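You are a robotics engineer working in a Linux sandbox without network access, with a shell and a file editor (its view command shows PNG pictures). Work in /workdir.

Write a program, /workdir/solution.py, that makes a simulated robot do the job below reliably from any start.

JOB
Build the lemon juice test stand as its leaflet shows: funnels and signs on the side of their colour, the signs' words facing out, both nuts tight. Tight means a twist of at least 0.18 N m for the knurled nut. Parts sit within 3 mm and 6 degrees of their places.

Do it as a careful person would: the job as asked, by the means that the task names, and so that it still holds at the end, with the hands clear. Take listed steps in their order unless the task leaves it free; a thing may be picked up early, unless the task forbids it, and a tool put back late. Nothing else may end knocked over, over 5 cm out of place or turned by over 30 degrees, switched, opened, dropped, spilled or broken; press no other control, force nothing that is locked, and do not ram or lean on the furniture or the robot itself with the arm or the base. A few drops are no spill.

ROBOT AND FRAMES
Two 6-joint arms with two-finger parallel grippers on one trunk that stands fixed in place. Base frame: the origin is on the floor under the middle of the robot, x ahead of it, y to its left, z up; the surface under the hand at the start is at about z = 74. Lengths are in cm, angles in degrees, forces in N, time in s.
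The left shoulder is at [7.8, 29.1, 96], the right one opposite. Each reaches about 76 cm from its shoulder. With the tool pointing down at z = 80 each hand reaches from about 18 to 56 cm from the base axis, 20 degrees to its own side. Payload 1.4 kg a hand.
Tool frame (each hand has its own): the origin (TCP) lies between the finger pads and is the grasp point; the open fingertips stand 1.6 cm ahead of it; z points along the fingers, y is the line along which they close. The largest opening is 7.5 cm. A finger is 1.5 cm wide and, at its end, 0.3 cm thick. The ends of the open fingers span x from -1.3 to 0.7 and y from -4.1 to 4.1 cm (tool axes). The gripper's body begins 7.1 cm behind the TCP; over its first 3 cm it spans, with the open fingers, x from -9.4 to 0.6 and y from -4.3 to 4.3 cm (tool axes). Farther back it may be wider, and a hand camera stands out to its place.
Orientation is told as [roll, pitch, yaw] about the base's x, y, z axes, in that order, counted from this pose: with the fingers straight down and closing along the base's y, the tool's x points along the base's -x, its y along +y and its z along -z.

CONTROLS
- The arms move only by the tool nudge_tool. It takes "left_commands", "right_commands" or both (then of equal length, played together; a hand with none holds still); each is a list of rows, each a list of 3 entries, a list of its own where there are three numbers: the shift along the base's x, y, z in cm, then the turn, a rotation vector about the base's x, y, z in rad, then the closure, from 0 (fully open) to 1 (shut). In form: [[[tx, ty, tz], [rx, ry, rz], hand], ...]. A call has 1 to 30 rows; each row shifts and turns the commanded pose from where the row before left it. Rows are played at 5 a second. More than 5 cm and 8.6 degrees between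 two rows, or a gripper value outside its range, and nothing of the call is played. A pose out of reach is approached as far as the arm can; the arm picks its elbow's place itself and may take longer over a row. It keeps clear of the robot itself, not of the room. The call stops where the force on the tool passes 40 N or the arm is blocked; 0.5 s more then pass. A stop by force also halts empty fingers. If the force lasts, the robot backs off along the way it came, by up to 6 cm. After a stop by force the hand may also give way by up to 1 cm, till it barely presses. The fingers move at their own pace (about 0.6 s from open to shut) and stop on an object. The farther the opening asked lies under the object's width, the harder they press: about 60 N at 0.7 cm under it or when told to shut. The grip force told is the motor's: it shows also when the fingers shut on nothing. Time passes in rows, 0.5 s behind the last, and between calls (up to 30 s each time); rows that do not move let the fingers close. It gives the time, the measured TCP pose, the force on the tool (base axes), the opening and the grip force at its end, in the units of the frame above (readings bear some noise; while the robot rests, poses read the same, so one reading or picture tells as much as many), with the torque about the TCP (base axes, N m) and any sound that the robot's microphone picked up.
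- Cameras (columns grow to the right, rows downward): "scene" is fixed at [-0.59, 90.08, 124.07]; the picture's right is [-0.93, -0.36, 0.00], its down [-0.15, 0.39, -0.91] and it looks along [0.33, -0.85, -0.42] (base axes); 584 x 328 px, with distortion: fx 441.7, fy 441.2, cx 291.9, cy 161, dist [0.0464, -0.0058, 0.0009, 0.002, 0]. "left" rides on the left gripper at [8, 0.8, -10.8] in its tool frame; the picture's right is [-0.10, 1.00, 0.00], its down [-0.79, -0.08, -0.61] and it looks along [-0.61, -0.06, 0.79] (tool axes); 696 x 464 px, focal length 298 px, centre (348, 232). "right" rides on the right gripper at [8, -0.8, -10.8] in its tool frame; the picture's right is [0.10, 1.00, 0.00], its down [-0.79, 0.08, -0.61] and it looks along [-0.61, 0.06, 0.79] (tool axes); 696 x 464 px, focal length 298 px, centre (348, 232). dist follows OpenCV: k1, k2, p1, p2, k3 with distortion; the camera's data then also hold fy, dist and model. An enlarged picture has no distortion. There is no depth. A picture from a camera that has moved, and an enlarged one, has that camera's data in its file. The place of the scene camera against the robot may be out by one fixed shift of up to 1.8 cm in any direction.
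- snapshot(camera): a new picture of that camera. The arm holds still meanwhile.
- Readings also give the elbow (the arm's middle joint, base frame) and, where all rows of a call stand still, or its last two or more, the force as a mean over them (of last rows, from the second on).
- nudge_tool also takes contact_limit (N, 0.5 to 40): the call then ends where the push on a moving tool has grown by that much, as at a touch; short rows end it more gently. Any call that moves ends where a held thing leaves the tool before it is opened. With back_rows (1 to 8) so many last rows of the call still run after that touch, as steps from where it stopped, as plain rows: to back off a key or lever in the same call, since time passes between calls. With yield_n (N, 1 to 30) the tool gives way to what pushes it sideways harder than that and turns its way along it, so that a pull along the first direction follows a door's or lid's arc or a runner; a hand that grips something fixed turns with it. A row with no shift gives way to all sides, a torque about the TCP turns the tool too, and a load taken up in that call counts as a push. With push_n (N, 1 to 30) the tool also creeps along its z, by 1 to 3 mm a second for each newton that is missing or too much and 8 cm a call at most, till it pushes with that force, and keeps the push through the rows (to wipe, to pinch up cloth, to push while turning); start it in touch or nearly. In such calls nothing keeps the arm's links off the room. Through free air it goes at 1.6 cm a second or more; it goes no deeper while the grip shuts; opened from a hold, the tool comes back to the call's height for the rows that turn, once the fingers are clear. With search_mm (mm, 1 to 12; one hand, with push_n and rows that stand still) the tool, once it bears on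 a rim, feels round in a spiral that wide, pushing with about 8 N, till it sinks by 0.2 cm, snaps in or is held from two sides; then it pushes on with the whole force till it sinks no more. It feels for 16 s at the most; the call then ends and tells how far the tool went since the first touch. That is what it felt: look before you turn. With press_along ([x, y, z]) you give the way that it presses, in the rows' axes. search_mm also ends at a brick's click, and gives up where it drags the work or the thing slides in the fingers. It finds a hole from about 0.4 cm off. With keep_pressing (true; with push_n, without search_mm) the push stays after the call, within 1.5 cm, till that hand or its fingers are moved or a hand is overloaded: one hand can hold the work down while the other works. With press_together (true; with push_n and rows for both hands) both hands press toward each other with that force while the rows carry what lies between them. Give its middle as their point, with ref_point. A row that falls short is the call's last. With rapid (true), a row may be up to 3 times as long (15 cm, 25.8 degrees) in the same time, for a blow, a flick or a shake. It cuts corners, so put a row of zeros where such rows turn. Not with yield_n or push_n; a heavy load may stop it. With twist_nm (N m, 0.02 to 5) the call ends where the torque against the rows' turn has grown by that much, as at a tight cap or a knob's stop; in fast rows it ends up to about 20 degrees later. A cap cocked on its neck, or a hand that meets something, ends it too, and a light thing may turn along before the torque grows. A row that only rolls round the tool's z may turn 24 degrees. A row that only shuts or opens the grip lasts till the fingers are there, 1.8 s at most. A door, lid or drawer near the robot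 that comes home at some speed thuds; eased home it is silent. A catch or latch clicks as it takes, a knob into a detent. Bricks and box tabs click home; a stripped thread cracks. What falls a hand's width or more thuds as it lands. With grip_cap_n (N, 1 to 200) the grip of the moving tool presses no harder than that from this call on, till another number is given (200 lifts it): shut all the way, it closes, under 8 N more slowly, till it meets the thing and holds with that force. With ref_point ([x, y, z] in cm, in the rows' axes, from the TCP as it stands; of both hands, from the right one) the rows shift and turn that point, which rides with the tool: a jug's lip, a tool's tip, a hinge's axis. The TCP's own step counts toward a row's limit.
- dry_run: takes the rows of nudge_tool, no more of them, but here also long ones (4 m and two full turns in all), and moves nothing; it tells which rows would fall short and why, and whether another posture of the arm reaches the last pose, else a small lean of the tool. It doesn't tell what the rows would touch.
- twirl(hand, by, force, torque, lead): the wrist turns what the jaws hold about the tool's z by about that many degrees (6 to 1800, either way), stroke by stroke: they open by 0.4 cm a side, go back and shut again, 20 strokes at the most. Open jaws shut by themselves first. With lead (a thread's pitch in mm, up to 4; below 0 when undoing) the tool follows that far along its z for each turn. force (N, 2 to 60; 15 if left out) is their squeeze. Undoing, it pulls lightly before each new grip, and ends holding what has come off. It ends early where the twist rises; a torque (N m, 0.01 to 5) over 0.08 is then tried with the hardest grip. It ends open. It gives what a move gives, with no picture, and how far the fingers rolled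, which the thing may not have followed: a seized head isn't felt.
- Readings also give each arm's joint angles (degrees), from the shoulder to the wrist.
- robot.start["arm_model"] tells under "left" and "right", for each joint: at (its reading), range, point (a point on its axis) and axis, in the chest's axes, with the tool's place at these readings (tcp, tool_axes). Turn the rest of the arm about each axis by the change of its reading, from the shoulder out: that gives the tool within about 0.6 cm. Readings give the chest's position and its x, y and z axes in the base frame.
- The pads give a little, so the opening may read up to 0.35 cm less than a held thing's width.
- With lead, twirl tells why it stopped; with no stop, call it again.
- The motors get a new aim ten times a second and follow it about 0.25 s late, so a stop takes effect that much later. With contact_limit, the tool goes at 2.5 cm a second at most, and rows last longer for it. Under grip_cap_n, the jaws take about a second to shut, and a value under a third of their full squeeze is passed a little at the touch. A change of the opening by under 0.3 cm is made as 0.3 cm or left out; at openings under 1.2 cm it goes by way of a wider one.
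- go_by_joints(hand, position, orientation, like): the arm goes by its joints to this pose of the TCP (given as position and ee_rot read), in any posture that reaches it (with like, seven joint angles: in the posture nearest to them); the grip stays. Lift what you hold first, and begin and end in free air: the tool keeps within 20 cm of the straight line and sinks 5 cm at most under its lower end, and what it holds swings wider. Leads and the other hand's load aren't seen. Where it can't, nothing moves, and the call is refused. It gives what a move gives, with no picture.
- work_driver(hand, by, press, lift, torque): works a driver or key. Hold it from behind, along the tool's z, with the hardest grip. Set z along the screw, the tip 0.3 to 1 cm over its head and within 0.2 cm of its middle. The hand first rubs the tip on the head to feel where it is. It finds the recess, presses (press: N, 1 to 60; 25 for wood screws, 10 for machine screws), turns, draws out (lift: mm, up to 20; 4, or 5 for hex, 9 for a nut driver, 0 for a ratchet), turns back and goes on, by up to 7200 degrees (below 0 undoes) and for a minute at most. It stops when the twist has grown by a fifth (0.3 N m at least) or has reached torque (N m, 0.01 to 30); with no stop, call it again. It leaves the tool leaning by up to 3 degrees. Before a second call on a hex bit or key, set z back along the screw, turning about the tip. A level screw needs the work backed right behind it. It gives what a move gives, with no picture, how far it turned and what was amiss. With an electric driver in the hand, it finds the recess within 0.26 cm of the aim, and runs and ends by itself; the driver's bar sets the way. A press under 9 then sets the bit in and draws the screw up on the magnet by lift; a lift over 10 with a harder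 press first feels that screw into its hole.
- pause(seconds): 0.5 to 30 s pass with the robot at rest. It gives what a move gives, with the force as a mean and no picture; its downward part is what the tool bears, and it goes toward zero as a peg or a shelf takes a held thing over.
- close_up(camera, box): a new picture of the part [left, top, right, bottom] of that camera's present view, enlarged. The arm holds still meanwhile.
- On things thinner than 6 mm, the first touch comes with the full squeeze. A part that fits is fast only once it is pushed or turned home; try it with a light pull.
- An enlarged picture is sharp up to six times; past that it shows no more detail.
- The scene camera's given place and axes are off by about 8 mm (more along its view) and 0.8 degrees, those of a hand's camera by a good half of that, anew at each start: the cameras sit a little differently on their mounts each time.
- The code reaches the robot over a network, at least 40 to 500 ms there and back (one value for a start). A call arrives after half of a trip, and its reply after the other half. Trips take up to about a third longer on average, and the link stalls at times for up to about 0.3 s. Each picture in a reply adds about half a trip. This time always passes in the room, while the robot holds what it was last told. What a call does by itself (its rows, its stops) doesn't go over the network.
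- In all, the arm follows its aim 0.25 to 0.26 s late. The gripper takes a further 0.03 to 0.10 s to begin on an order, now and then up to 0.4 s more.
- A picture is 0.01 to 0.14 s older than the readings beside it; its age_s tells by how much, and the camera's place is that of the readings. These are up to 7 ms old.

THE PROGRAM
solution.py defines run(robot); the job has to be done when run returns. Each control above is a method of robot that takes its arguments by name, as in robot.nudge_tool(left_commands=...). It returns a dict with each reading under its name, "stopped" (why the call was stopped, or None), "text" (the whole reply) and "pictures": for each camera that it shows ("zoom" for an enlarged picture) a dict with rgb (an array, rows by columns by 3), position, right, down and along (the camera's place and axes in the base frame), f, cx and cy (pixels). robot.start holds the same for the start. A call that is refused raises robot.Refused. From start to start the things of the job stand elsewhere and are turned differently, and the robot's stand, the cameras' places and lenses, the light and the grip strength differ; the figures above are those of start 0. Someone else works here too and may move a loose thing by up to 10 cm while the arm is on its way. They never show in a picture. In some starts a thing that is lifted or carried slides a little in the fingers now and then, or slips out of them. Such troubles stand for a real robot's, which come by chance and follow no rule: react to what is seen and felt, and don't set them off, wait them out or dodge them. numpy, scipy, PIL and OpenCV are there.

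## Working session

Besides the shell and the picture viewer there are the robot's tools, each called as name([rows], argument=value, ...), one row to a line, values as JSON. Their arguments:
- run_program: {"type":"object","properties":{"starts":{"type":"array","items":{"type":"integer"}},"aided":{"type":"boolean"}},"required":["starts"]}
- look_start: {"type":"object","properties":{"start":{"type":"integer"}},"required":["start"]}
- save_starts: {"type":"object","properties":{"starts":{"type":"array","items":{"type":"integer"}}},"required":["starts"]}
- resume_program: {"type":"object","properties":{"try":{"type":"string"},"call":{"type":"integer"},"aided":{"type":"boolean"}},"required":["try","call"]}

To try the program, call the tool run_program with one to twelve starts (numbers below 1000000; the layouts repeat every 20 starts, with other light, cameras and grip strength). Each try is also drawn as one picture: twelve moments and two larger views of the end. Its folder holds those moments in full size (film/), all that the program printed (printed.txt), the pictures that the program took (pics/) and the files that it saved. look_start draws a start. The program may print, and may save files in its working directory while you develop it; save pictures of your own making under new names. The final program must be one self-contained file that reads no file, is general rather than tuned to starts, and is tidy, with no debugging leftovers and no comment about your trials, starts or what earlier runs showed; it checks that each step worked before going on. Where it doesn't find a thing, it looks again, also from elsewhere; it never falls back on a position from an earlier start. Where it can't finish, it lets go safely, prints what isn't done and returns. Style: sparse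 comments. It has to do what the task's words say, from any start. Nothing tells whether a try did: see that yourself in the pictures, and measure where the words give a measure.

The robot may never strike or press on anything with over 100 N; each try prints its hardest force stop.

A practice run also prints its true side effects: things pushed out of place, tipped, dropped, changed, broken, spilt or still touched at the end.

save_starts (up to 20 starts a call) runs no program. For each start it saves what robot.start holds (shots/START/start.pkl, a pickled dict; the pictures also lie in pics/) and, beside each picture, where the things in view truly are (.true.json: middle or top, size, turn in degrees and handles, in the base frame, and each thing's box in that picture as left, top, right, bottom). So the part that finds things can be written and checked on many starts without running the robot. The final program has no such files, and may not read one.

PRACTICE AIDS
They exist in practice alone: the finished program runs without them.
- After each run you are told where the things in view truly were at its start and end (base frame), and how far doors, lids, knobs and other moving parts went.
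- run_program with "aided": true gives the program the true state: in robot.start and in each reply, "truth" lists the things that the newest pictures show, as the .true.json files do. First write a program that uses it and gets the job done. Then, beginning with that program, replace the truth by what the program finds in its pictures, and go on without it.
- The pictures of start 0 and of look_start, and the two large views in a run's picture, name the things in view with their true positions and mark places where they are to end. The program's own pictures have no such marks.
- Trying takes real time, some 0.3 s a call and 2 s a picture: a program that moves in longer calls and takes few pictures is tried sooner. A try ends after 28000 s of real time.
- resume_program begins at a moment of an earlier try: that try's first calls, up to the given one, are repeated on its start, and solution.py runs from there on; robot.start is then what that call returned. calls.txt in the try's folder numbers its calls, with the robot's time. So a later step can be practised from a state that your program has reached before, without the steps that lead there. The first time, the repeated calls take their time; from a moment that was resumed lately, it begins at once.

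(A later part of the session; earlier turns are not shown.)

```bash
cd /workdir && cat src/c_shapes.py src/d_vision.py
```

```text
# ---------------------------------------------------------------- shapes of the parts and of the hand

def edge(a, b, n, inset=0.1):
    """Edge samples: rows of a point and the direction of the edge there."""
    a, b = np.array(a, float), np.array(b, float)
    inset = min(inset, 0.5 / norm(b - a))
    points = a + np.linspace(inset, 1 - inset, n)[:, None] * (b - a)
    return np.hstack([points, np.tile((b - a) / norm(b - a), (n, 1))])


def frame(hx, hy, z, counts, x=0.0, y=0.0):
    c = [(x - hx, y - hy, z), (x + hx, y - hy, z), (x + hx, y + hy, z), (x - hx, y + hy, z)]
    return np.vstack([edge(c[i], c[(i + 1) % 4], counts[i % 2]) for i in range(4)])


def uprights(hx, hy, z0, z1, n, x=0.0, y=0.0):
    return np.vstack([edge((x + i * hx, y + j * hy, z0), (x + i * hx, y + j * hy, z1), n)
                      for i in (-1, 1) for j in (-1, 1)])


def circle(r, z, n, x=0.0, y=0.0):
    return np.hstack([ring(r, z, n, x, y), ring(1, 0, n)[:, [1, 0, 2]] * [-1, 1, 0]])


def creases(corners, spacing):
    """Edge samples of a convex body, each followed by the normals of the two faces that meet there."""
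    hull, found = ConvexHull(corners), []
    for i, k in np.ndindex(hull.neighbors.shape):
        normals = hull.equations[[i, hull.neighbors[i, k]], :3]
        if i < hull.neighbors[i, k] and normals[0] @ normals[1] < 0.999:
            a, b = corners[np.delete(hull.simplices[i], k)]
            found += [np.r_[row, normals.ravel()] for row in edge(a, b, int(norm(b - a) / spacing))]
    return np.array(found)


def grid(xs, ys, zs):
    return np.array(list(itertools.product(xs, ys, zs)), float)


class Shape:
    """A part with its origin in the middle of its foot; it looks the same after a turn by period (0: any turn).

    spots show its colour. Flanks (round walls, as r0, z0, r1, z1) and creases count only where they bound its outline."""

    def __init__(self, solids, edges, spots, flanks=(), period=0, creases=np.zeros((0, 12))):
        self.solids, self.edges, self.spots = solids, np.vstack([np.zeros((0, 6)), *edges]), spots
        self.flanks, self.period, self.creases = flanks, period, creases
        corners = np.vstack([s.corners for s in solids])
        self.height, self.radius = corners[:, 2].max(), norm(corners[:, :2]).max()
        self.skin = np.vstack([s.skin(1.3) for s in solids])

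    def outline(self, eye):
        facing = np.einsum("nij,nj->ni", self.creases[:, 6:].reshape(-1, 2, 3), eye - self.creases[:, :3])
        found = [self.edges, self.creases[facing.prod(1) < 0, :6]]
        for r0, z0, r1, z1 in self.flanks:
            c = (r0 + (r1 - r0) / (z1 - z0) * (eye[2] - z0)) / max(norm(eye[:2]), 1e-6)
            if abs(c) < 0.95:
                for a in np.arctan2(eye[1], eye[0]) + np.arccos(c) * np.array([1, -1]):
                    u = np.array([np.cos(a), np.sin(a)])
                    found.append(edge([*r0 * u, z0], [*r1 * u, z1], int(2.5 * np.hypot(z1 - z0, r1 - r0)) + 1))
        return np.vstack(found)


SLAB_TOP, SLOT_X, SLOT_Y, SOCKET_X, RING_X, ROW_Y = 2.2, 10.8, -4.2, 12.5, 5.2, 1.0
POST_WOOD, POST_TOP, BRIDGE_TOP, FUNNEL_TOP, NUT_TOP = 11.8, 14.0, 1.2, 5.4, 1.6
CONE_RIB = [(2.4, 0), (2.4, 0.9), (2.4, 1.85), (2.32, 2.43), (2.14, 3.04), (1.86, 3.65), (1.48, 4.25), (0.98, 4.86), (0.36, 5.32)]


def on_leaflet(y, up):
    return 0.5 * up, y, 0.4 + 0.866 * up


def make_shapes():
    both = (-1, 1)
    slab = Shape(
        [block((-14.8, 14.8), (-6, 6), (0, SLAB_TOP))],
        [frame(14.8, 6, SLAB_TOP, (36, 14))]
        + [frame(2.86, 0.26, SLAB_TOP, (9, 1), s * SLOT_X, SLOT_Y) for s in both]
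        + [frame(0.945, 0.945, SLAB_TOP, (4, 4), s * SOCKET_X, ROW_Y) for s in both]
        + [circle(r, SLAB_TOP, 28, s * RING_X, ROW_Y) for s in both for r in (2.675, 2.13)],
        grid((-13.8, -9.5, -1.5, 1.5, 9.5, 13.8), (-5.3, -2, 4.8), [SLAB_TOP]), period=360)
    bridge = Shape(
        [block((-14.2, 14.2), (-2.8, 2.8), (0, BRIDGE_TOP))],
        [frame(14.19, 2.79, z, (40, 12)) for z in (0, BRIDGE_TOP)]
        + [circle(r, BRIDGE_TOP, n, s * x, 0) for s in both for r, x, n in ((1.89, RING_X, 32), (0.355, SOCKET_X, 12))],
        grid((-13.5, -11, -8.5, -2, 0, 2, 8.5, 11, 13.5), (-2.1, 0, 2.1), [BRIDGE_TOP]), period=180)
    plate = np.vstack([grid((-2.8, 2.8), (-0.2, 0.2), (0.12, 4.6)), grid((-2.68, 2.68), (-0.08, 0.08), [0])])
    sign = Shape(
        [Solid(plate)], [], np.vstack([grid((-2.4, -1.2, 0, 1.2, 2.4), [0], (1.5, 4.3)), grid((-2.5, 2.5), [0], (2.4, 3.4))]),
        period=360, creases=creases(plate, 0.19))
    post = Shape(
        [block((-0.9, 0.9), (-0.9, 0.9), (0, POST_WOOD)), drum((0.3, POST_WOOD), (0.3, 13.85), (0.2, POST_TOP))],
        [uprights(0.895, 0.895, 0.1, POST_WOOD, 16), frame(0.895, 0.895, POST_WOOD, (4, 4)), frame(0.9, 0.9, 0.1, (5, 5)),
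         circle(0.2, POST_TOP + 0.02, 8)],
        grid([0], [0], np.linspace(3.5, 11, 10)), [(0.293, POST_WOOD, 0.293, 13.85)], 90)
    glass = Shape(
        [drum((1.87, 0), (2.2, 7.6))],
        [circle(2.2, 7.6, 40), circle(1.95, 7.6, 30), circle(1.87, 0, 36)]
        + [circle(1.87 + 0.043 * z, z, 12) for z in (1.6, 2.64, 3.68, 4.72)],
        np.vstack([ring(1.2, z, 5) for z in (1.2, 3, 5, 6.8)]), [(1.87, 0, 2.2, 7.6)])
    nut = Shape(
        [drum((0.8, 0), (1.22, 0.3), (1.22, NUT_TOP))],
        [circle(1.21, NUT_TOP, 36), circle(0.341, NUT_TOP, 20), circle(1.22, 0.3, 36)],
        np.vstack([ring(0.8, NUT_TOP, 8), ring(0.6, 0.5, 4)]), [(1.26, 0.3, 1.26, NUT_TOP)])
    funnel = Shape(
        [drum((1.83, 0), (1.83, 2.34)), drum((1.83, 2.34), (4.25, 4.19), (4.25, FUNNEL_TOP)),
         block((-0.7, 0.7), (-6.1, -4.1), (4.34, 5.33))],
        [circle(4.25, FUNNEL_TOP, 56), circle(3.935, FUNNEL_TOP, 40), circle(4.25, 4.19, 40), circle(1.83, 0, 32),
         frame(0.697, 0.95, 5.33, (4, 6), 0, -5.15), frame(0.697, 0.95, 4.34, (4, 6), 0, -5.15),
         uprights(0.697, 0, 4.34, 5.33, 2, 0, -6.1)],
        ring(3.4, 5.0, 14), [(1.83, 0, 1.83, 2.34), (1.83, 2.34, 4.25, 4.19)], 360)
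    sieve = Shape(
        [drum((3.4, 0), (3.8, 1)), drum((4.3, 1.0), (4.3, 1.3)), block((-0.66, 0.66), (-0.66, 0.66), (1, 3.0))],
        [circle(4.3, 1.3, 56), circle(3.54, 1.3, 40), circle(4.3, 1.0, 30), frame(0.503, 0.503, 3.2, (4, 4)),
         frame(0.664, 0.664, 3.0, (3, 3)), uprights(0.664, 0.664, 1.3, 3.0, 6)],
        np.vstack([ring(3.9, 1.3, 12), ring(1.8, 0.5, 6)]), period=90)
    ribs = np.stack([ring(r, z, 12) for r, z in CONE_RIB], 1)
    socket = Shape([block((-2, 2), (-2, 2), (0, 1))], [frame(0.69, 0.69, 0, (8, 8))], None)
    cone = Shape(
        [Solid(np.vstack([*ribs, ring(2.4, 0, 24)]))],
        [circle(2.395, 0, 72)] + [edge(a, b, 2 if a[2] < 3 else 1, 0.25) for rib in ribs for a, b in zip(rib, rib[1:])],
        np.vstack([ring(1.6, 1, 6), ring(1.3, 3, 6), ring(0.3, 4.6, 2)]), period=90)
    rack = Shape(
        [block((-8.5, 8.5), (-5, 5), (0, 2.4))], [frame(8.5, 5, 2.4, (20, 12)), frame(8.5, 5, 0, (20, 12))],
        grid([0], [0], [2.4]), period=360)
    board = [on_leaflet(y, up) for y, up in ((-21, 0), (21, 0), (21, 29.7), (-21, 29.7))]
    leaflet = Shape(
        [Solid(board + [(x, y, 0) for x in (0, 17) for y in (-21, 21)])],
        [edge(board[i - 1], board[i], 30, 0.03) for i in range(4)], None, period=360)
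    return dict(leaflet=leaflet, slab=slab, bridge=bridge, sign=sign, post=post, glass=glass, nut=nut,
                funnel=funnel, sieve=sieve, cone=cone, socket=socket, rack=rack)


def joined(*placed):
    """One shape out of several, given as (kind, offset)."""
    solids = [Solid(s.corners + offset) for kind, offset in placed for s in SHAPES[kind].solids]
    edges = [SHAPES[kind].edges + np.pad(offset, (0, 3)) for kind, offset in placed]
    folds = np.vstack([SHAPES[kind].creases + np.pad(offset, (0, 9)) for kind, offset in placed])
    return Shape(solids, edges, None, period=360, creases=folds)


SHAPES = make_shapes()
SHAPES["frame"] = joined(("slab", np.zeros(3)), *(("post", np.array([s * SOCKET_X, ROW_Y, SLAB_TOP - 1.6])) for s in (-1, 1)))


def finger_back(z):
    return -0.67 - 0.95 * (1.6 - z)


def finger_thickness(z):
    return np.interp(z, (-7.1, -6, -1, 1.6), (2.4, 2.2, 0.6, 0.25))


def finger_solid(z0, z1, s):
    return Solid([(x, s * y, z) for z in (z0, z1) for x in (finger_back(z), 0.6) for y in (0, finger_thickness(z))])


FINGERS = {s: [finger_solid(1.6, -1, s), finger_solid(-1, -7.1, s)] for s in (-1, 1)}
PALM = block((-9.4, 0.8), (-5.5, 5.5), (-13, -7))
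WRIST = block((-8.4, -0.4), (-4, 4), (-24, -13))
CAMERA = Solid(np.vstack([grid((7, 10.2), (-2.4, 2.4), (-13.2, -10)), grid([0], (-1.6, 1.6), (-16.5, -14.3))]))


def hand_solids(T, opening):
    return [(PALM, T), (WRIST, T)] + [(f, T @ shift(y=s * opening / 2)) for s in (-1, 1) for f in FINGERS[s]]


def finger_edges(opening):
    """The outline of both fingertips as the hand's own camera sees it."""
    found = []
    for s in (-1, 1):
        y = s * (opening / 2 + 0.12)
        found += [edge((finger_back(1.6), y, 1.6), (finger_back(-2), y, -2), 14),
                  edge((finger_back(1.6), y, 1.6), (0.6, y, 1.6), 6, 0.2),
                  edge((0.6, y, 1.6), (0.6, y + s * 0.25, 1.6), 4, 0.35),
                  edge((0.6, y + s * 0.25, 1.6), (0.6, y + s * 0.6, -1), 12)]
    return np.vstack(found)


def hand_balls(side, opening):
    """Balls (x, y, z, radius, 1 for the fingers' ends) that fill the hand and its camera."""
    balls = []
    for z in (1.5, 0.7, -0.2, -1.2, -2.4, -3.8, -5.3):
        half = finger_thickness(z) / 2
        for x in np.linspace(0.6 - half, finger_back(z) + half, 2 if z > 1 else 3 if z > -2 else 4):
            balls += [(x, s * (opening / 2 + half), z, half, z > -2) for s in (-1, 1)]
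    balls += [(x, y, z, 1.6, 0) for x in (-7.8, -5.5, -3.2, -0.9) for y in (-4.2, -1.4, 1.4, 4.2) for z in (-8.7, -11.2)]
    balls += [(-4.4, 0, z, 4, 0) for z in (-13.5, -17)]
    balls += [(8.6, 0.8 * side, -11.6, 1.8, 0)] + [(8.6 - d, 0.8 * side, -11.6 - 0.45 * d, 0.9, 0) for d in (2, 4, 6, 8)]
    return np.array(balls)


class Part:
    def __init__(self, kind, pose, colour=None):
        self.kind, self.pose, self.colour = kind, pose, colour or kind
        self.shape = SHAPES[kind]
        self.name = f"{colour} {kind}" if colour else kind
        self.done = self.keyed = False
        self.setbacks = []

    def solids(self, pose=None):
        return [(s, self.pose if pose is None else pose) for s in self.shape.solids]


# ---------------------------------------------------------------- fitting shapes to pictures

def sample(image, uv):
    uv = np.asarray(uv, np.float32)
    flat = uv.reshape(-1, 2)
    padded = np.resize(flat, (-(-len(flat) // 1000), 1000, 2))
    out = cv2.remap(image, padded, None, cv2.INTER_LINEAR, borderMode=cv2.BORDER_REPLICATE)
    return out.reshape((-1,) + image.shape[2:])[:len(flat)].reshape(uv.shape[:-1] + image.shape[2:])


class Eye:
    """A hand's camera at some pose."""
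    f, centre, size = 298.0, np.array([347.5, 231.5]), np.array([696, 464])

    def __init__(self, pose):
        self.set_pose(pose)

    def set_pose(self, pose):
        self.pose, self.inverse, self.eye = pose, inv(pose), pose[:3, 3]

    def project(self, points):
        p = apply(self.inverse, points)
        return p[..., :2] / np.maximum(p[..., 2:], 0.5) * self.f + self.centre

    def inside(self, uv, border=3):
        return ((uv > border) & (uv < self.size - 1 - border)).all(-1)

    def sees(self, points, solids, slack=-0.15):
        seen = np.ones(len(points), bool)
        for solid, T in solids:
            back = inv(T)
            seen &= ~solid.hides(apply(back, self.eye), apply(back, points), -slack)
        return seen

    def scale(self, point):
        return self.f / norm(point - self.eye)


class View(Eye):
    """A picture of a hand's camera, with the place it was taken from."""

    def __init__(self, picture, arm, hands):
        super().__init__(arm.tool @ arm.camera_mount())
        self.rgb, self.size = picture["rgb"], np.array(picture["rgb"].shape[1::-1])
        self.f, self.centre = picture["f"], np.array([picture["cx"], picture["cy"]]) - 0.5
        self.arm, self.posture, self.hands = arm, arm.q, hands

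    def smooth(self):
        return cv2.GaussianBlur(self.rgb.astype(np.float32), (0, 0), 0.7)


class Fit:
    """Finds the pose at which a shape's edges lie on the edges in some views.

    The pose may depart from the guess by spread @ z, with z of unit variance.
    """

    def __init__(self, shape, guess, spread, views, others=(), search=True):
        self.shape, self.guess, self.views = shape, guess, views
        self.spread = np.diag(spread) if np.ndim(spread) == 1 else spread
        self.blockers = [list(others) + v.hands for v in views]
        self.images = [v.smooth() for v in views]
        starts = [(np.zeros(6), 2)] + [(z, 0) for z in (self.search() if search else [])]
        self.worth, self.match, self.weakest, self.z, self.count = max(
            (self.refine(*start) for start in starts), key=lambda fit: fit[0] - 0.003 * fit[3] @ fit[3])
        self.pose = self.pose_at(self.z)
        self.good = self.weakest > 0.33 and self.count > 15

    def pose_at(self, z):
        return moved(self.guess, z @ self.spread.T)

    def samples(self, T):
        """For each view, the visible edge samples in the shape's frame."""
        found = []
        for view, blockers in zip(self.views, self.blockers):
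            eye = apply(inv(T), view.eye)
            E = self.shape.outline(eye)
            for solid in self.shape.solids:
                E = E[~solid.hides(eye, E[:, :3], -0.04)]
            P = apply(T, E[:, :3])
            found.append(E[view.inside(view.project(P), 5) & view.sees(P, blockers, -0.1)])
        return found

    @staticmethod
    def across(view, T, E):
        u = view.project(apply(T, E[:, :3]))
        t = view.project(apply(T, E[:, :3] + 0.01 * E[:, 3:])) - u
        t /= norm(t)[..., None] + 1e-12
        return u, t[..., ::-1] * [1, -1]

    def search(self):
        rng = np.random.default_rng(0)
        sets = [(v, E[::len(E) // 70 + 1]) for v, E in zip(self.views, self.samples(self.guess)) if len(E) > 8]
        if not sets:
            return []
        maps = [self.edge_maps(v) for v, _ in sets]
        zs = np.vstack([np.zeros(6), rng.normal(size=(2500, 6)) * 1.15])
        for blur, keep in ((2.6, 40), (1.6, 12), (0.9, 1)):
            poses, score = self.pose_at(zs), 0
            for (view, E), (zoom, layers) in zip(sets, maps):
                u, n = self.across(view, poses, E)
                layer = np.round(np.arctan2(n[..., 1], n[..., 0]) * 8 / np.pi).astype(int) % 8
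                soft = cv2.GaussianBlur(cv2.dilate(layers, np.ones((3, 3)), iterations=int(blur)), (0, 0), blur)
                pixel = np.clip(np.round((u + 0.5) * zoom - 0.5), 0, np.array(soft.shape[1::-1]) - 1).astype(int)
                score = score + soft[pixel[..., 1], pixel[..., 0], layer].sum(1)
            score = score / sum(len(E) for _, E in sets) - 0.003 * (zs ** 2).sum(1)
            best = zs[np.argsort(-score)[:keep]]
            jitter = min(0.4, 0.09 * blur / np.abs(self.spread[:3]).max())
            zs = np.vstack([best, best[rng.integers(keep, size=1200)] + rng.normal(size=(1200, 6)) * jitter])
        return best

    def edge_maps(self, view):
        zoom = min(1.0, 10 / view.scale(self.guess[:3, 3]))
        image = cv2.resize(view.smooth(), None, fx=zoom, fy=zoom, interpolation=cv2.INTER_AREA)
        gy, gx = np.gradient(np.log(image + 15), axis=(0, 1))
        xx, xy, yy = (gx * gx).sum(-1), (gx * gy).sum(-1), (gy * gy).sum(-1)
        strength, way = np.sqrt(xx + yy), np.arctan2(2 * xy, xx - yy)
        facing = np.maximum(np.cos(way[..., None] - np.arange(8, dtype=np.float32) * np.float32(np.pi / 4)), 0)
        return zoom, (strength ** 2 / (strength ** 2 + 0.06 ** 2))[..., None] * facing

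    def nearest_edges(self, image, u, n, reach):
        s = np.arange(-reach - 1, reach + 1.01, 0.5)
        along = n[:, ::-1] * [1, -1]
        line = sum(sample(image, (u + k * along)[:, None] + s[:, None] * n[:, None]) for k in (-2, -0.7, 0.7, 2)) / 4
        step = norm(line[:, 2:] - line[:, :-2])
        contrast = step / (norm(line[:, 1:-1]) + 25)
        s, rows = s[1:-1], np.arange(len(u))
        peak = (step[:, 1:-1] >= step[:, :-2]) & (step[:, 1:-1] >= step[:, 2:])
        worth = np.sqrt(contrast[:, 1:-1]) * np.exp(-(s[1:-1] / reach) ** 2) * peak
        i = worth.argmax(1) + 1
        a, b, c = step[rows, i - 1], step[rows, i], step[rows, i + 1]
        offset = s[i] + 0.25 * np.clip((a - c) / np.minimum(a - 2 * b + c, -1e-6), -1, 1)
        strength = contrast[rows, i] * (worth.max(1) > 0)
        return offset, strength ** 2 / (strength ** 2 + 0.02 ** 2)

    @staticmethod
    def doubled(E, u, n, scale):
        """Which samples lie, in the picture, on another edge of the shape."""
        apart = u[:, None] - u
        close = (np.abs((apart * n[:, None]).sum(-1)) < 1.5) & (norm(apart) < 0.45 * scale) & (np.abs(n @ n.T) > 0.95)
        return (close & (norm(E[:, None, :3] - E[:, :3]) > 1)).any(1)

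    def refine(self, z, skip):
        """Gives the fit's worth, the share of edges that match in all and in the weakest way, z and the number of samples."""
        for width in (0.3, 0.22, 0.15, 0.1, 0.07, 0.07)[skip:]:
            poses = self.pose_at(z + np.vstack([np.zeros(6), 1e-3 * np.eye(6)]))
            rows, seen = [], []
            for view, image, E in zip(self.views, self.images, self.samples(poses[0])):
                if len(E):
                    u, n = self.across(view, poses, E)
                    scale = view.scale(poses[0, :3, 3])
                    reach = max(width * scale, 1.5 + 8 * width)
                    offset, weight = self.nearest_edges(image, u[0], n[0], reach)
                    slope = ((u[1:] - u[0]) * n[0]).sum(-1).T / 1e-3
                    noise = np.hypot(0.5, 0.015 * scale)
                    rows.append(np.column_stack([slope / noise, offset / noise, weight, np.full(len(E), reach / noise / 4)]))
                    seen.append((E, u[0], n[0], scale))
            if not rows:
                return 0.0, 0.0, 0.0, z, 0
            rows = np.vstack(rows)
            A, b, weight, soft = rows[:, :6], rows[:, 6], rows[:, 7], rows[:, 8]
            dz = np.zeros(6)
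            for _ in range(5):
                w = 0.3 * weight / (1 + ((b - A @ dz) / soft) ** 2)
                H = A.T @ (A * w[:, None]) + np.eye(6)
                dz = np.linalg.solve(H, A.T @ (w * b) - z)
            z = z + dz
        hits = weight * np.exp(-0.5 * ((b - A @ dz) / 1.5) ** 2)
        weakest = eigh(A.T @ (A * hits[:, None]) + 10 * np.eye(6), A.T @ A + 10 * np.eye(6))[0][0]
        worth = (hits * (1 - 0.6 * np.concatenate([self.doubled(*edges) for edges in seen]))).mean() + 0.5 * weakest
        return worth, hits.mean(), weakest, z, len(rows)


def spread_in(frame_pose, pose, sigmas):
    """A spread given along the axes of, and about the origin of, another frame."""
    R, arm = frame_pose[:3, :3], pose[:3, 3] - frame_pose[:3, 3]
    L = np.zeros((6, 6))
    L[:3, :3], L[3:, 3:] = R, R
    L[:3, 3:] = np.radians(np.cross(R.T, arm).T)
    return L * sigmas
```

```bash
cd /workdir && cat src/e_room.py src/f_calib.py src/g_find.py
```

```text
# ---------------------------------------------------------------- keeping clear of things

BODY = [(block((-30, 16.6), (-42, 42), (60, 88)), np.eye(4)), (drum((4, 60), (4, 140)), np.eye(4))]
BODY += [(drum((6.5, 60), (6.5, 100)), shift(6, y)) for y in (-30, 30)]
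LINK_SIZES = [5.5, 4.2, 4.0, 4.0, 4.0, 4.2, 4.5]
TIP_ALLOWANCE = 0.8
TRAVEL_GAP = 2.5


class Room:
    """What is known to stand where, and ways for an arm through it."""

    def __init__(self, robot):
        self.robot = robot
        self.arms = left, right = [Arm(robot, "left"), Arm(robot, "right")]
        left.mate, right.mate = right, left
        self.parts = []
        self.fixtures = [(block((18, 100), (-70, 70), (60, 89)), np.eye(4))]

    def holder(self, part):
        return next((arm for arm in self.arms if arm.load and arm.load[0] is part), None)

    def solids(self, without=()):
        return [s for p in self.parts if p not in without and not self.holder(p) for s in p.solids()]

    @staticmethod
    def balls(arm, q, opening, load=None):
        elbow, pitch, wrist, tool = (shift(*arm.errors[6:9]) @ T for T in chain(arm.side, q + arm.errors[:6]))
        hand = hand_balls(arm.side, opening)
        centres = [elbow[:, None, :3, 3], apply(pitch, grid([0], [0], (0, -7, -14, -21))), wrist[:, None, :3, 3],
                   apply(elbow, [[0, 0, -8]]), apply(tool, hand[:, :3])]
        radii = [LINK_SIZES, hand[:, 3] - TIP_ALLOWANCE * hand[:, 4]]
        if load:
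            part, held = load
            centres.append(apply(tool @ held, part.shape.skin))
            radii.append(np.zeros(len(part.shape.skin)))
        return np.concatenate(centres, 1), np.concatenate(radii)

    def clearance(self, arm, q, opening, load=None, without=(), partner=False):
        """For each posture the least gap to anything, counted up to 4 cm."""
        centres, radii = self.balls(arm, np.atleast_2d(q), opening, load)
        gap = np.minimum(centres[..., 2] - TABLE - radii, 4)
        radii = np.broadcast_to(radii, gap.shape)
        for solid, T in self.solids(without) + self.fixtures + BODY:
            near = norm(centres - apply(T, solid.middle)) < solid.radius + radii + 4
            if near.any():
                gap[near] = np.minimum(gap[near], solid.distance(apply(inv(T), centres[near])) - radii[near])
        gap = gap.min(1)
        if partner:
            mate = arm.mate
            there, sizes = self.balls(mate, mate.q[None], mate.opening, mate.load)
            mine, theirs = (np.r_[:len(LINK_SIZES), len(LINK_SIZES):n:3] for n in (centres.shape[1], len(sizes)))
            apart = norm(centres[:, mine, None] - there[0, theirs]) - radii[:, mine, None] - sizes[theirs]
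            gap = np.minimum(gap, apart.min((1, 2)) - 2)
        return gap

    def lifted(self, arm, q, height):
        """The posture about so much higher, drawn back as far as reach demands."""
        T = arm.tool_at(q)
        back = np.radians(q[0])
        ways = arm.joints(shift(*-np.outer([np.cos(back), np.sin(back)], np.arange(0, 20, 2)), height) @ T)
        good = leeway(ways) > 1
        return ways[good.argmax()] if good.any() else None

    def route(self, arm, goal):
        def gaps(q):
            return self.clearance(arm, q, arm.opening, arm.load, partner=True)

        def detours():
            heights = (3, 6, 10, 15, 21)
            ups = [[[]] + [[q] for q in (self.lifted(arm, end, h) for h in heights) if q is not None]
                   for end in (arm.q, goal)]
            plain = [(a, b) for a in ups[0] for b in ups[1]]
            yield sorted((a + b for a, b in plain), key=length)
            rng = np.random.default_rng(1)
            places = shift(*rng.uniform([24, -10, 94], [46, 42, 112], (400, 3)).T * [[1], [arm.side], [1]])
            vias = arm.joints(places @ pointing(rng.uniform(-60, 60, 400), rng.uniform(0, 45, 400)))
            vias = vias[leeway(vias) > 2]
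            vias = vias[gaps(vias) > TRAVEL_GAP]
            picks = [plain[i] for i in rng.integers(len(plain), size=len(vias))]
            yield sorted((a + [via] + b for via, (a, b) in zip(vias, picks)), key=length)

        def length(vias):
            return np.abs(np.diff([arm.q, *vias, goal], axis=0)).max(1).sum()

        ends = gaps(np.array([arm.q, goal]))
        for group in detours():
            for vias in group:
                corners = np.array([arm.q, *vias, goal])
                q = np.vstack([np.linspace(a, b, int(np.abs(b - a).max() / 2) + 2) for a, b in zip(corners, corners[1:])])
                s = np.r_[0, np.cumsum(norm(np.diff(arm.tool_at(q)[:, :3, 3], axis=0)))]
                need = np.minimum(np.minimum(ends[0] + 0.2 * s, ends[1] + 0.2 * (s[-1] - s)), TRAVEL_GAP) - 0.3
                if (gaps(q[::4]) > need[::4]).all() and (gaps(q) > need).all():
                    return corners[1:]
        raise NoWay("no free way for the arm")

    def travel(self, arm, goal):
        if not np.isfinite(goal).all():
            raise NoWay("a pose is out of reach")
        if np.abs(goal - arm.q).max() > 0.5:
            reply = arm.follow(self.route(arm, goal), 2.4 if arm.load else 3.0)
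            if reply["stopped"] or np.abs(goal - arm.q).max() > 5:
                raise Trouble(reply["stopped"] or "the arm did not get there")

    def park(self, arm):
        goal = arm.joints(shift(27, 37 * arm.side, 105) @ pointing(0, 5))
        if np.abs(goal - arm.q).max() > 4:
            self.travel(arm, goal)

    def look(self, arm, points=None):
        """A picture; with points, an enlarged one of the region they span."""
        hands = [s for a in self.arms for s in hand_solids(a.tool, a.width)]
        box = None
        if points is not None:
            seen = apply(inv(arm.tool @ arm.camera_mount()), points)
            uv = seen[:, :2] / np.maximum(seen[:, 2:], 1) * 298 + [348, 232]
            half = np.clip((np.ptp(uv, axis=0) / [1.5, 1]).max() / 2 + 12, 42, 232) * np.array([1.5, 1])
            middle = np.clip((uv.min(0) + uv.max(0)) / 2, half, [696, 464] - half)
            if half[1] < 200:
                box = [int(round(v)) for v in (*(middle - half), *(middle + half))]
        if box is None:
            return View(self.robot.snapshot(camera=arm.name)["pictures"][arm.name], arm, hands)
        return View(self.robot.close_up(camera=arm.name, box=box)["pictures"]["zoom"], arm, hands)

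    def viewpoints(self, arm, point, distances, count=1500, tilts=(-8, 48), partner=False):
        """Free postures whose camera has the point in the clear upper part of its picture."""
        rng = np.random.default_rng(0)
        bearing = np.degrees(np.arctan2(point[1] - 30 * arm.side, point[0] - 6))
        R = pointing(bearing + rng.uniform(-65, 65, count), rng.uniform(*tilts, count))
        R = R @ turn(X, rng.uniform(-15, 15, count))
        ray = turn(Y, rng.uniform(-14, 14, count)) @ turn(X, rng.uniform(17, 25, count))
        seen = (R @ arm.camera_mount() @ ray @ shift(z=rng.uniform(*distances, count)))[:, :3, 3]
        q = arm.joints(shift(*(point - seen).T) @ R)
        q = q[(leeway(q) > 3) & (np.abs(q[:, 0]) < 85) & (q[:, 1] > -40)]
        return q[self.clearance(arm, q, arm.opening, arm.load, partner=partner) > TRAVEL_GAP] if len(q) else q


# ---------------------------------------------------------------- calibration on the slab

ERROR_SIZES = np.array([2.0] * 6 + [0.7] * 3 + [0.4] * 3 + [0.5] * 3)


def from_above(view, image, z, xs, ys):
    """The image as it lies on the level z, rows along x, and where that is in plain view."""
    points = np.stack(np.broadcast_arrays(xs[:, None], ys[None, :], z), -1)
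    uv = view.project(points)
    return sample(image, uv), view.inside(uv) & (apply(view.inverse, points)[..., 2] > 5)


def chroma(rgb):
    log = np.log(rgb.astype(np.float32) + 8)
    return np.stack([log[..., 0] - log[..., 1], log[..., 2] - log[..., 1], log[..., 1]], -1)


def slab_in(view):
    """The slab as one view shows it, found by its red and its blue ring."""
    cell = 0.3
    xs, ys = np.arange(22, 85, cell), np.arange(-35, 40, cell)
    tint, seen = from_above(view, chroma(view.smooth()), TABLE + SLAB_TOP, xs, ys)
    r = cell * np.hypot(*np.mgrid[-14:15, -14:15])
    band, around = np.abs(r - 2.4) < 0.4, (r < 1.4) | ((r > 3.3) & (r < 4))
    kernel = (band / band.sum() - around / around.sum()).astype(np.float32)
    peaks = []
    for strength in (tint[..., 0], tint[..., 1] - tint[..., 0]):
        score = cv2.filter2D(strength, -1, kernel) * ndimage.binary_erosion(seen, iterations=8)
        i, j = np.nonzero((score == ndimage.maximum_filter(score, 13)) & (score > 0.08))
        peaks.append([(score[a, b], np.array([xs[a], ys[b]])) for a, b in zip(i, j)])
    pairs = [(min(s, t), red, blue) for (s, red), (t, blue) in itertools.product(*peaks)
             if abs(norm(red - blue) - 2 * RING_X) < 1.6]
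    for _, red, blue in sorted(pairs, key=lambda pair: -pair[0])[:3]:
        yaw = np.degrees(np.arctan2(*(red - blue)[::-1]))
        guess = standing(*(red + blue) / 2, TABLE, yaw) @ shift(y=-ROW_Y)
        sight = guess[:3, 3] - view.eye
        spread = np.diag([0.25, 0.25, 0.25, 2.5, 2.5, 1.5])
        spread[:3, 2] = sight * 0.05
        fit = Fit(SHAPES["slab"], guess, spread, [view])
        if fit.match > 0.55 and fit.count > 170:
            return fit
    return None


def fingers_in(views):
    """The tool's pose in its camera, from the fingertips in the mean of several pictures."""
    first = views[0]
    arm = first.arm
    picture = dict(rgb=np.mean([v.rgb for v in views], 0), f=first.f, cx=first.centre[0] + 0.5, cy=first.centre[1] + 0.5)
    view = View(picture, arm, [])
    view.set_pose(arm.mount)
    shape = Shape([PALM], [finger_edges(FULL_OPENING)], None)
    fit = Fit(shape, np.eye(4), spread_in(arm.mount, np.eye(4), ERROR_SIZES[9:]), [view])
    return inv(arm.mount) @ fit.pose if fit.match > 0.5 else None


def calibrate(arms, sightings, fingers):
    """Sets the arms' errors so that all sightings agree on one level slab, and returns its pose."""
    def slab_by(view, seen, errors):
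        return view.arm.tool_at(view.posture, errors) @ view.arm.camera_mount(errors) @ seen

    def residuals(x):
        errors = dict(zip(arms, x[3:].reshape(2, 15)))
        slab = standing(x[0], x[1], TABLE, x[2])
        found = np.array([slab_by(view, seen, errors[view.arm]) for view, seen in sightings])
        out = [(step_to(slab, found) / [0.08, 0.08, 0.08, 0.3, 0.3, 0.15]).ravel()]
        for arm in arms:
            out.append(errors[arm] / ERROR_SIZES)
            if fingers.get(arm) is not None:
                tips = shift(z=1.0)
                out.append(step_to(tips, arm.camera_mount(errors[arm]) @ fingers[arm] @ tips) / [0.03, 0.03, 0.03, 1, 1.5, 0.3])
        return np.concatenate(out)

    first = slab_by(*sightings[0], sightings[0][0].arm.errors)
    x = np.r_[first[:2, 3], yaw_of(first), arms[0].errors, arms[1].errors]
    x = least_squares(residuals, least_squares(residuals, x).x, loss="soft_l1", f_scale=2).x
    for arm, errors in zip(arms, x[3:].reshape(2, 15)):
        arm.errors = errors
    return standing(x[0], x[1], TABLE, x[2])


def telling_postures(room, arm, slab, count):
    """Views of the slab that tell most about the arm's errors, in a short order."""
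    q = room.viewpoints(arm, apply(slab, [0, 0, SLAB_TOP]), (30, 56), 6000)
    q = q[(np.abs(q[:, 0]) < 65) & (q[:, 1] > -15)]
    cameras = arm.tool_at(q) @ arm.camera_mount()
    ends = apply(inv(cameras) @ slab, grid((-14.8, 14.8), (-6, 6), [SLAB_TOP]))
    uv = ends[..., :2] / ends[..., 2:]
    good = (np.abs(uv) < [1.05, 0.7]).all((1, 2)) & (uv[..., 1].max(1) < -0.05) & (uv[..., 1].min(1) > -0.68)
    good &= cameras[:, 2, 3] - TABLE > 0.5 * norm(cameras[:, :3, 3] - slab[:3, 3])
    q, seen = q[good], inv(cameras[good]) @ slab
    if not len(q):
        return []
    slopes = [step_to(slab, arm.tool_at(q, e) @ arm.camera_mount(e) @ seen) for e in arm.errors + np.diag(ERROR_SIZES) / 10]
    J = np.stack(slopes, -1) * 10 / np.array([0.08, 0.08, 0.08, 0.3, 0.3, 0.15])[:, None]
    gains, known, chosen = np.swapaxes(J, 1, 2) @ J, np.eye(15), []
    for _ in range(count):
        best = np.linalg.slogdet(known + gains)[1].argmax()
        known = known + gains[best]
        gains[np.abs(q - q[best]).max(1) < 12] = 0
        chosen.append(q[best])
    return sorted(chosen, key=lambda posture: posture[5])


# ---------------------------------------------------------------- finding things by colour

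ANY = 9.0
# Ranges of log red/green, log blue/green and log green, each less that of the table's wood.
COLOURS = dict(
    table=((-0.05, 0.07), (-0.12, 0.07), (-ANY, ANY)),
    red=((0.35, ANY), (-0.15, ANY), (-ANY, ANY)),
    blue=((-ANY, -0.3), (0.45, ANY), (-ANY, ANY)),
    cone=((-ANY, -0.03), (-ANY, -0.4), (-ANY, ANY)),
    nut=((-0.12, 0.45), (-ANY, -0.14), (-ANY, ANY)),
    bridge=((0.03, 0.26), (0.02, 0.28), (-1.3, -0.15)),
    post=((0.08, 0.32), (-0.12, 0.24), (-ANY, -0.5)),
    sieve=((-0.27, -0.1), (0.2, 0.45), (-0.9, ANY)),
    slab=((-0.27, -0.1), (0.2, 0.45), (-0.9, ANY)),
    glass=((-0.24, -0.025), (0.05, 0.4), (-0.8, ANY)))
RACK_SIGNS, RACK_POSTS = (4.4, -3.15, 1.4), (3.6, 2.65, 0.4)


def likeness(tint, colour):
    low, high = np.array(COLOURS[colour], np.float32).T
    return np.clip(0.5 + (np.minimum(tint - low, high - tint) / np.float32([0.03, 0.04, 0.2])).min(-1), 0, 1)


def wood_of(views):
    points = grid(np.arange(36, 62, 1.5), np.arange(-42, 52, 1.5), [TABLE])
    tints = []
    for view in views:
        uv = view.project(points)
        tints.append(chroma(sample(view.rgb, uv[view.inside(uv) & view.sees(points, view.hands, 0.5)])))
    return np.median(np.vstack(tints), 0)


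def uncovered(view, solids, area=None):
    """1 where the picture shows none of the solids, none of the hands and nothing beyond the area."""
    mask = np.ones(view.rgb.shape[:2], np.uint8)
    if area:
        v, u = np.indices(mask.shape)
        rays = np.dstack([u - view.centre[0], v - view.centre[1], np.full(u.shape, view.f)]) @ view.pose[:3, :3].T
        x, y, _ = (view.eye + rays * (TABLE - view.eye[2]) / np.minimum(rays[..., 2:], -1)).transpose(2, 0, 1)
        mask[(x < area[0]) | (x > area[1]) | (y < area[2]) | (y > area[3])] = 0
    for solid, T in view.hands + solids:
        corners = apply(T, solid.corners)
        if apply(view.inverse, corners)[:, 2].max() > 1:
            cv2.fillConvexPoly(mask, cv2.convexHull(view.project(corners).round().astype(np.int32)), 0)
    mask[[0, -1]] = mask[:, [0, -1]] = 0
    return cv2.erode(mask, np.ones((5, 5))).astype(np.float32)


class Poll:
    """Asks the views that have a point in sight whether they see a colour there."""

    def __init__(self, views, colour, solids, area=None):
        self.views, self.maps = views, []
        for view in views:
            mask = uncovered(view, solids, area)
            self.maps.append(np.dstack([likeness(chroma(view.smooth()) - view.arm.wood, colour) * mask, mask]))

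    def __call__(self, points):
        """The share of the views that do, and the number of views."""
        both = sum(sample(m, np.clip(v.project(points), -9, 999)) for v, m in zip(self.views, self.maps))
        return both[..., 0] / (both[..., 1] + 0.05), both[..., 1]

    def share(self, points):
        share, seen = self(points)
        return (share * seen).sum() / seen.sum() if seen.sum() >= 3 else np.nan


def peaks(poll, spots, area, solids, count, apart):
    """The likeliest places (score, x, y) in an area for a thing with these spots of colour."""
    xs, ys = np.arange(area[0], area[1], 0.5), np.arange(area[2], area[3], 0.5)
    cells = grid(xs, ys, [TABLE])
    likely = poll(cells[:, None] + spots[::len(spots) // 3 + 1])[0].mean(1) > 0.15
    score = np.zeros(len(cells))
    if likely.any():
        share, seen = poll(cells[likely, None] + spots)
        score[likely] = (share.mean(1) - 0.5 * share.std(1)) * (seen.mean(1) > 0.7)
    for solid, T in solids:
        score[solid.distance(apply(inv(T), cells + [0, 0, 1])) < 0.6] = 0
    score = ndimage.gaussian_filter(score.reshape(len(xs), len(ys)), 1).ravel()
    found = []
    for _ in range(count):
        near = norm(cells - cells[score.argmax()]) < apart
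        top = np.maximum(score - 0.85 * score.max(), 0) * near + 1e-12
        found.append((score.max(), *(top @ cells[:, :2] / top.sum())))
        score[near] = 0
    return found


def best_views(views, shape, pose, solids, count):
    def worth(view):
        points = apply(pose, shape.outline(apply(inv(pose), view.eye))[::3, :3])
        seen = view.inside(view.project(points)) & view.sees(points, view.hands + solids)
        return seen.mean() ** 3 * view.scale(pose[:3, 3])
    return sorted(views, key=worth, reverse=True)[:count]


def tab_yaw(poll, pose):
    yaws = np.arange(0, 360, 3.0)
    tab = grid((-0.4, 0.4), (-5.0, -5.8), [4.9])
    share, body = (poll(apply(standing(*pose[:3, 3], yaws), tab * [wide, 1, 1]))[0] for wide in (1, 4))
    return yaws[ndimage.gaussian_filter1d(share.mean(1) - 0.4 * body.mean(1), 1.5, mode="wrap").argmax()]


def find_bridge(views, area, solids):
    xs, ys = np.arange(area[0], area[1], 0.4), np.arange(area[2], area[3], 0.4)
    cells = grid(xs, ys, [TABLE + BRIDGE_TOP])
    share, _ = Poll(views, "bridge", solids)(cells)
    labels, count = ndimage.label(ndimage.binary_opening(share.reshape(len(xs), len(ys)) > 0.5, iterations=2))
    labels, _ = ndimage.label(ndimage.binary_dilation(labels, iterations=5))
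    inside = labels.ravel() * (share > 0.5)
    if not count or np.bincount(inside)[1:].max() < 300:
        return None
    points = cells[inside == np.bincount(inside)[1:].argmax() + 1, :2]
    middle, size, angle = cv2.minAreaRect(points.astype(np.float32))
    guess = standing(*middle, TABLE, angle + 90 * (size[1] > size[0]))
    fit = Fit(SHAPES["bridge"], guess, [0.5, 0.5, 0.05, 0, 0, 2], best_views(views, SHAPES["bridge"], guess, solids, 3), solids)
    return fit.pose if fit.match > 0.25 else None


def find_rack(views, area, solids):
    spots = grid([0], (-1.5, 0, 1.5), (3.0, 5.6))
    found = [peaks(Poll(views, colour, solids), spots, area, solids, 3, 5) for colour in ("red", "blue")]
    best = None
    for red, blue in itertools.product(*found):
        between = np.subtract(blue[1:], red[1:])
        if min(red[0], blue[0]) > 0.15 and abs(norm(between) - 2 * RACK_SIGNS[0]) < 2.5:
            guess = standing(*np.add(red[1:], blue[1:]) / 2, TABLE, np.degrees(np.arctan2(*between[::-1])))
            guess = guess @ shift(y=-RACK_SIGNS[1])
            shape = joined(("rack", np.zeros(3)), *((kind, T[:3, 3]) for kind, _, T in rack_seats()))
            fit = Fit(shape, guess, [0.6, 0.8, 0.05, 0, 0, 5], best_views(views, shape, guess, solids, 4), solids)
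            if fit.match > (best.match if best else 0.2):
                best = fit
    return best and best.pose


def rack_seats():
    return [(kind, colour, shift(s * x, y, z))
            for kind, colours, (x, y, z) in (("sign", ("red", "blue"), RACK_SIGNS), ("post", (None, None), RACK_POSTS))
            for s, colour in zip((-1, 1), colours)]


def find_table(views):
    """The table's bounds: front, back, right and left."""
    xs, ys = np.arange(10, 115, 0.5), np.arange(-80, 85, 0.5)
    share, _ = Poll(views, "table", [])(grid(xs, ys, [TABLE]))
    wood = ndimage.binary_opening(share.reshape(len(xs), len(ys)) > 0.45, iterations=2)
    rows, columns = xs[wood.sum(1) > 50], ys[wood.sum(0) > 30]
    return rows.min(), rows.max(), columns.min(), columns.max()


def find_leaflet(views, slab):
    """The leaflet's stand, found by its white lower edge on the wood."""
    solids = Part("slab", slab).solids()
    paper, wood = Poll(views, "slab", solids), Poll(views, "table", solids)
    rim = [(y, 0.6) for y in range(-20, 21, 4)] + [(y, up) for y in (-20.3, 20.3) for up in (3, 6)]
    beside = [(y, -0.7) for y in range(-20, 21, 4)] + [(y, up) for y in (-22, 22) for up in (0.5, 2, 4)]
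    rim, beside = (np.array([on_leaflet(*place) for place in places]) for places in (rim, beside))
    best = grid(slab[0, 3] + np.arange(6, 32), slab[1, 3] + np.arange(-24, 25, 2), np.arange(-24, 25, 4))
    for _ in range(2):
        poses = standing(best[:, 0], best[:, 1], TABLE, best[:, 2])
        score = paper(apply(poses, rim))[0].mean(1) + wood(apply(poses, beside))[0].mean(1)
        best = best[score.argmax()] + grid(np.arange(-1, 1.1, 0.25), np.arange(-3, 3.1, 0.5), np.arange(-4, 5))
    guess, shape = poses[score.argmax()], SHAPES["leaflet"]
    say('leaflet', score.max()) #dev
    return Fit(shape, guess, [0.4, 0.7, 0.1, 0, 0.7, 1], best_views(views, shape, guess, solids, 4), solids).pose


def find_loose(views, part, area, table, solids, count=1):
    """Poses at which upright parts like this one stand on the table."""
    shape, poses = part.shape, []
    poll = Poll(views, part.colour, solids, table if part.kind == "glass" else None)
    for score, x, y in peaks(poll, shape.spots, area, solids, count + 2, 1.6 * shape.radius):
        guess = standing(x, y)
        if part.kind == "funnel":
            guess = standing(x, y, TABLE, tab_yaw(poll, guess))
        spread = [0.35, 0.35, 0.03, 0, 0, dict(funnel=4, cone=10).get(part.kind, 0)]
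        fit = Fit(shape, guess, spread, best_views(views, shape, guess, solids, 3), solids)
        say('      cand', part.name, round(score, 2), round(fit.match, 2), round(fit.weakest, 2), fit.count, fit.pose[:2, 3]) #dev
        if score > 0.35 and fit.match > 0.27 and score + fit.match > 0.85:
            poses.append((score + fit.match, fit.pose))
    return [pose for _, pose in sorted(poses, key=lambda found: -found[0])[:count]]
```

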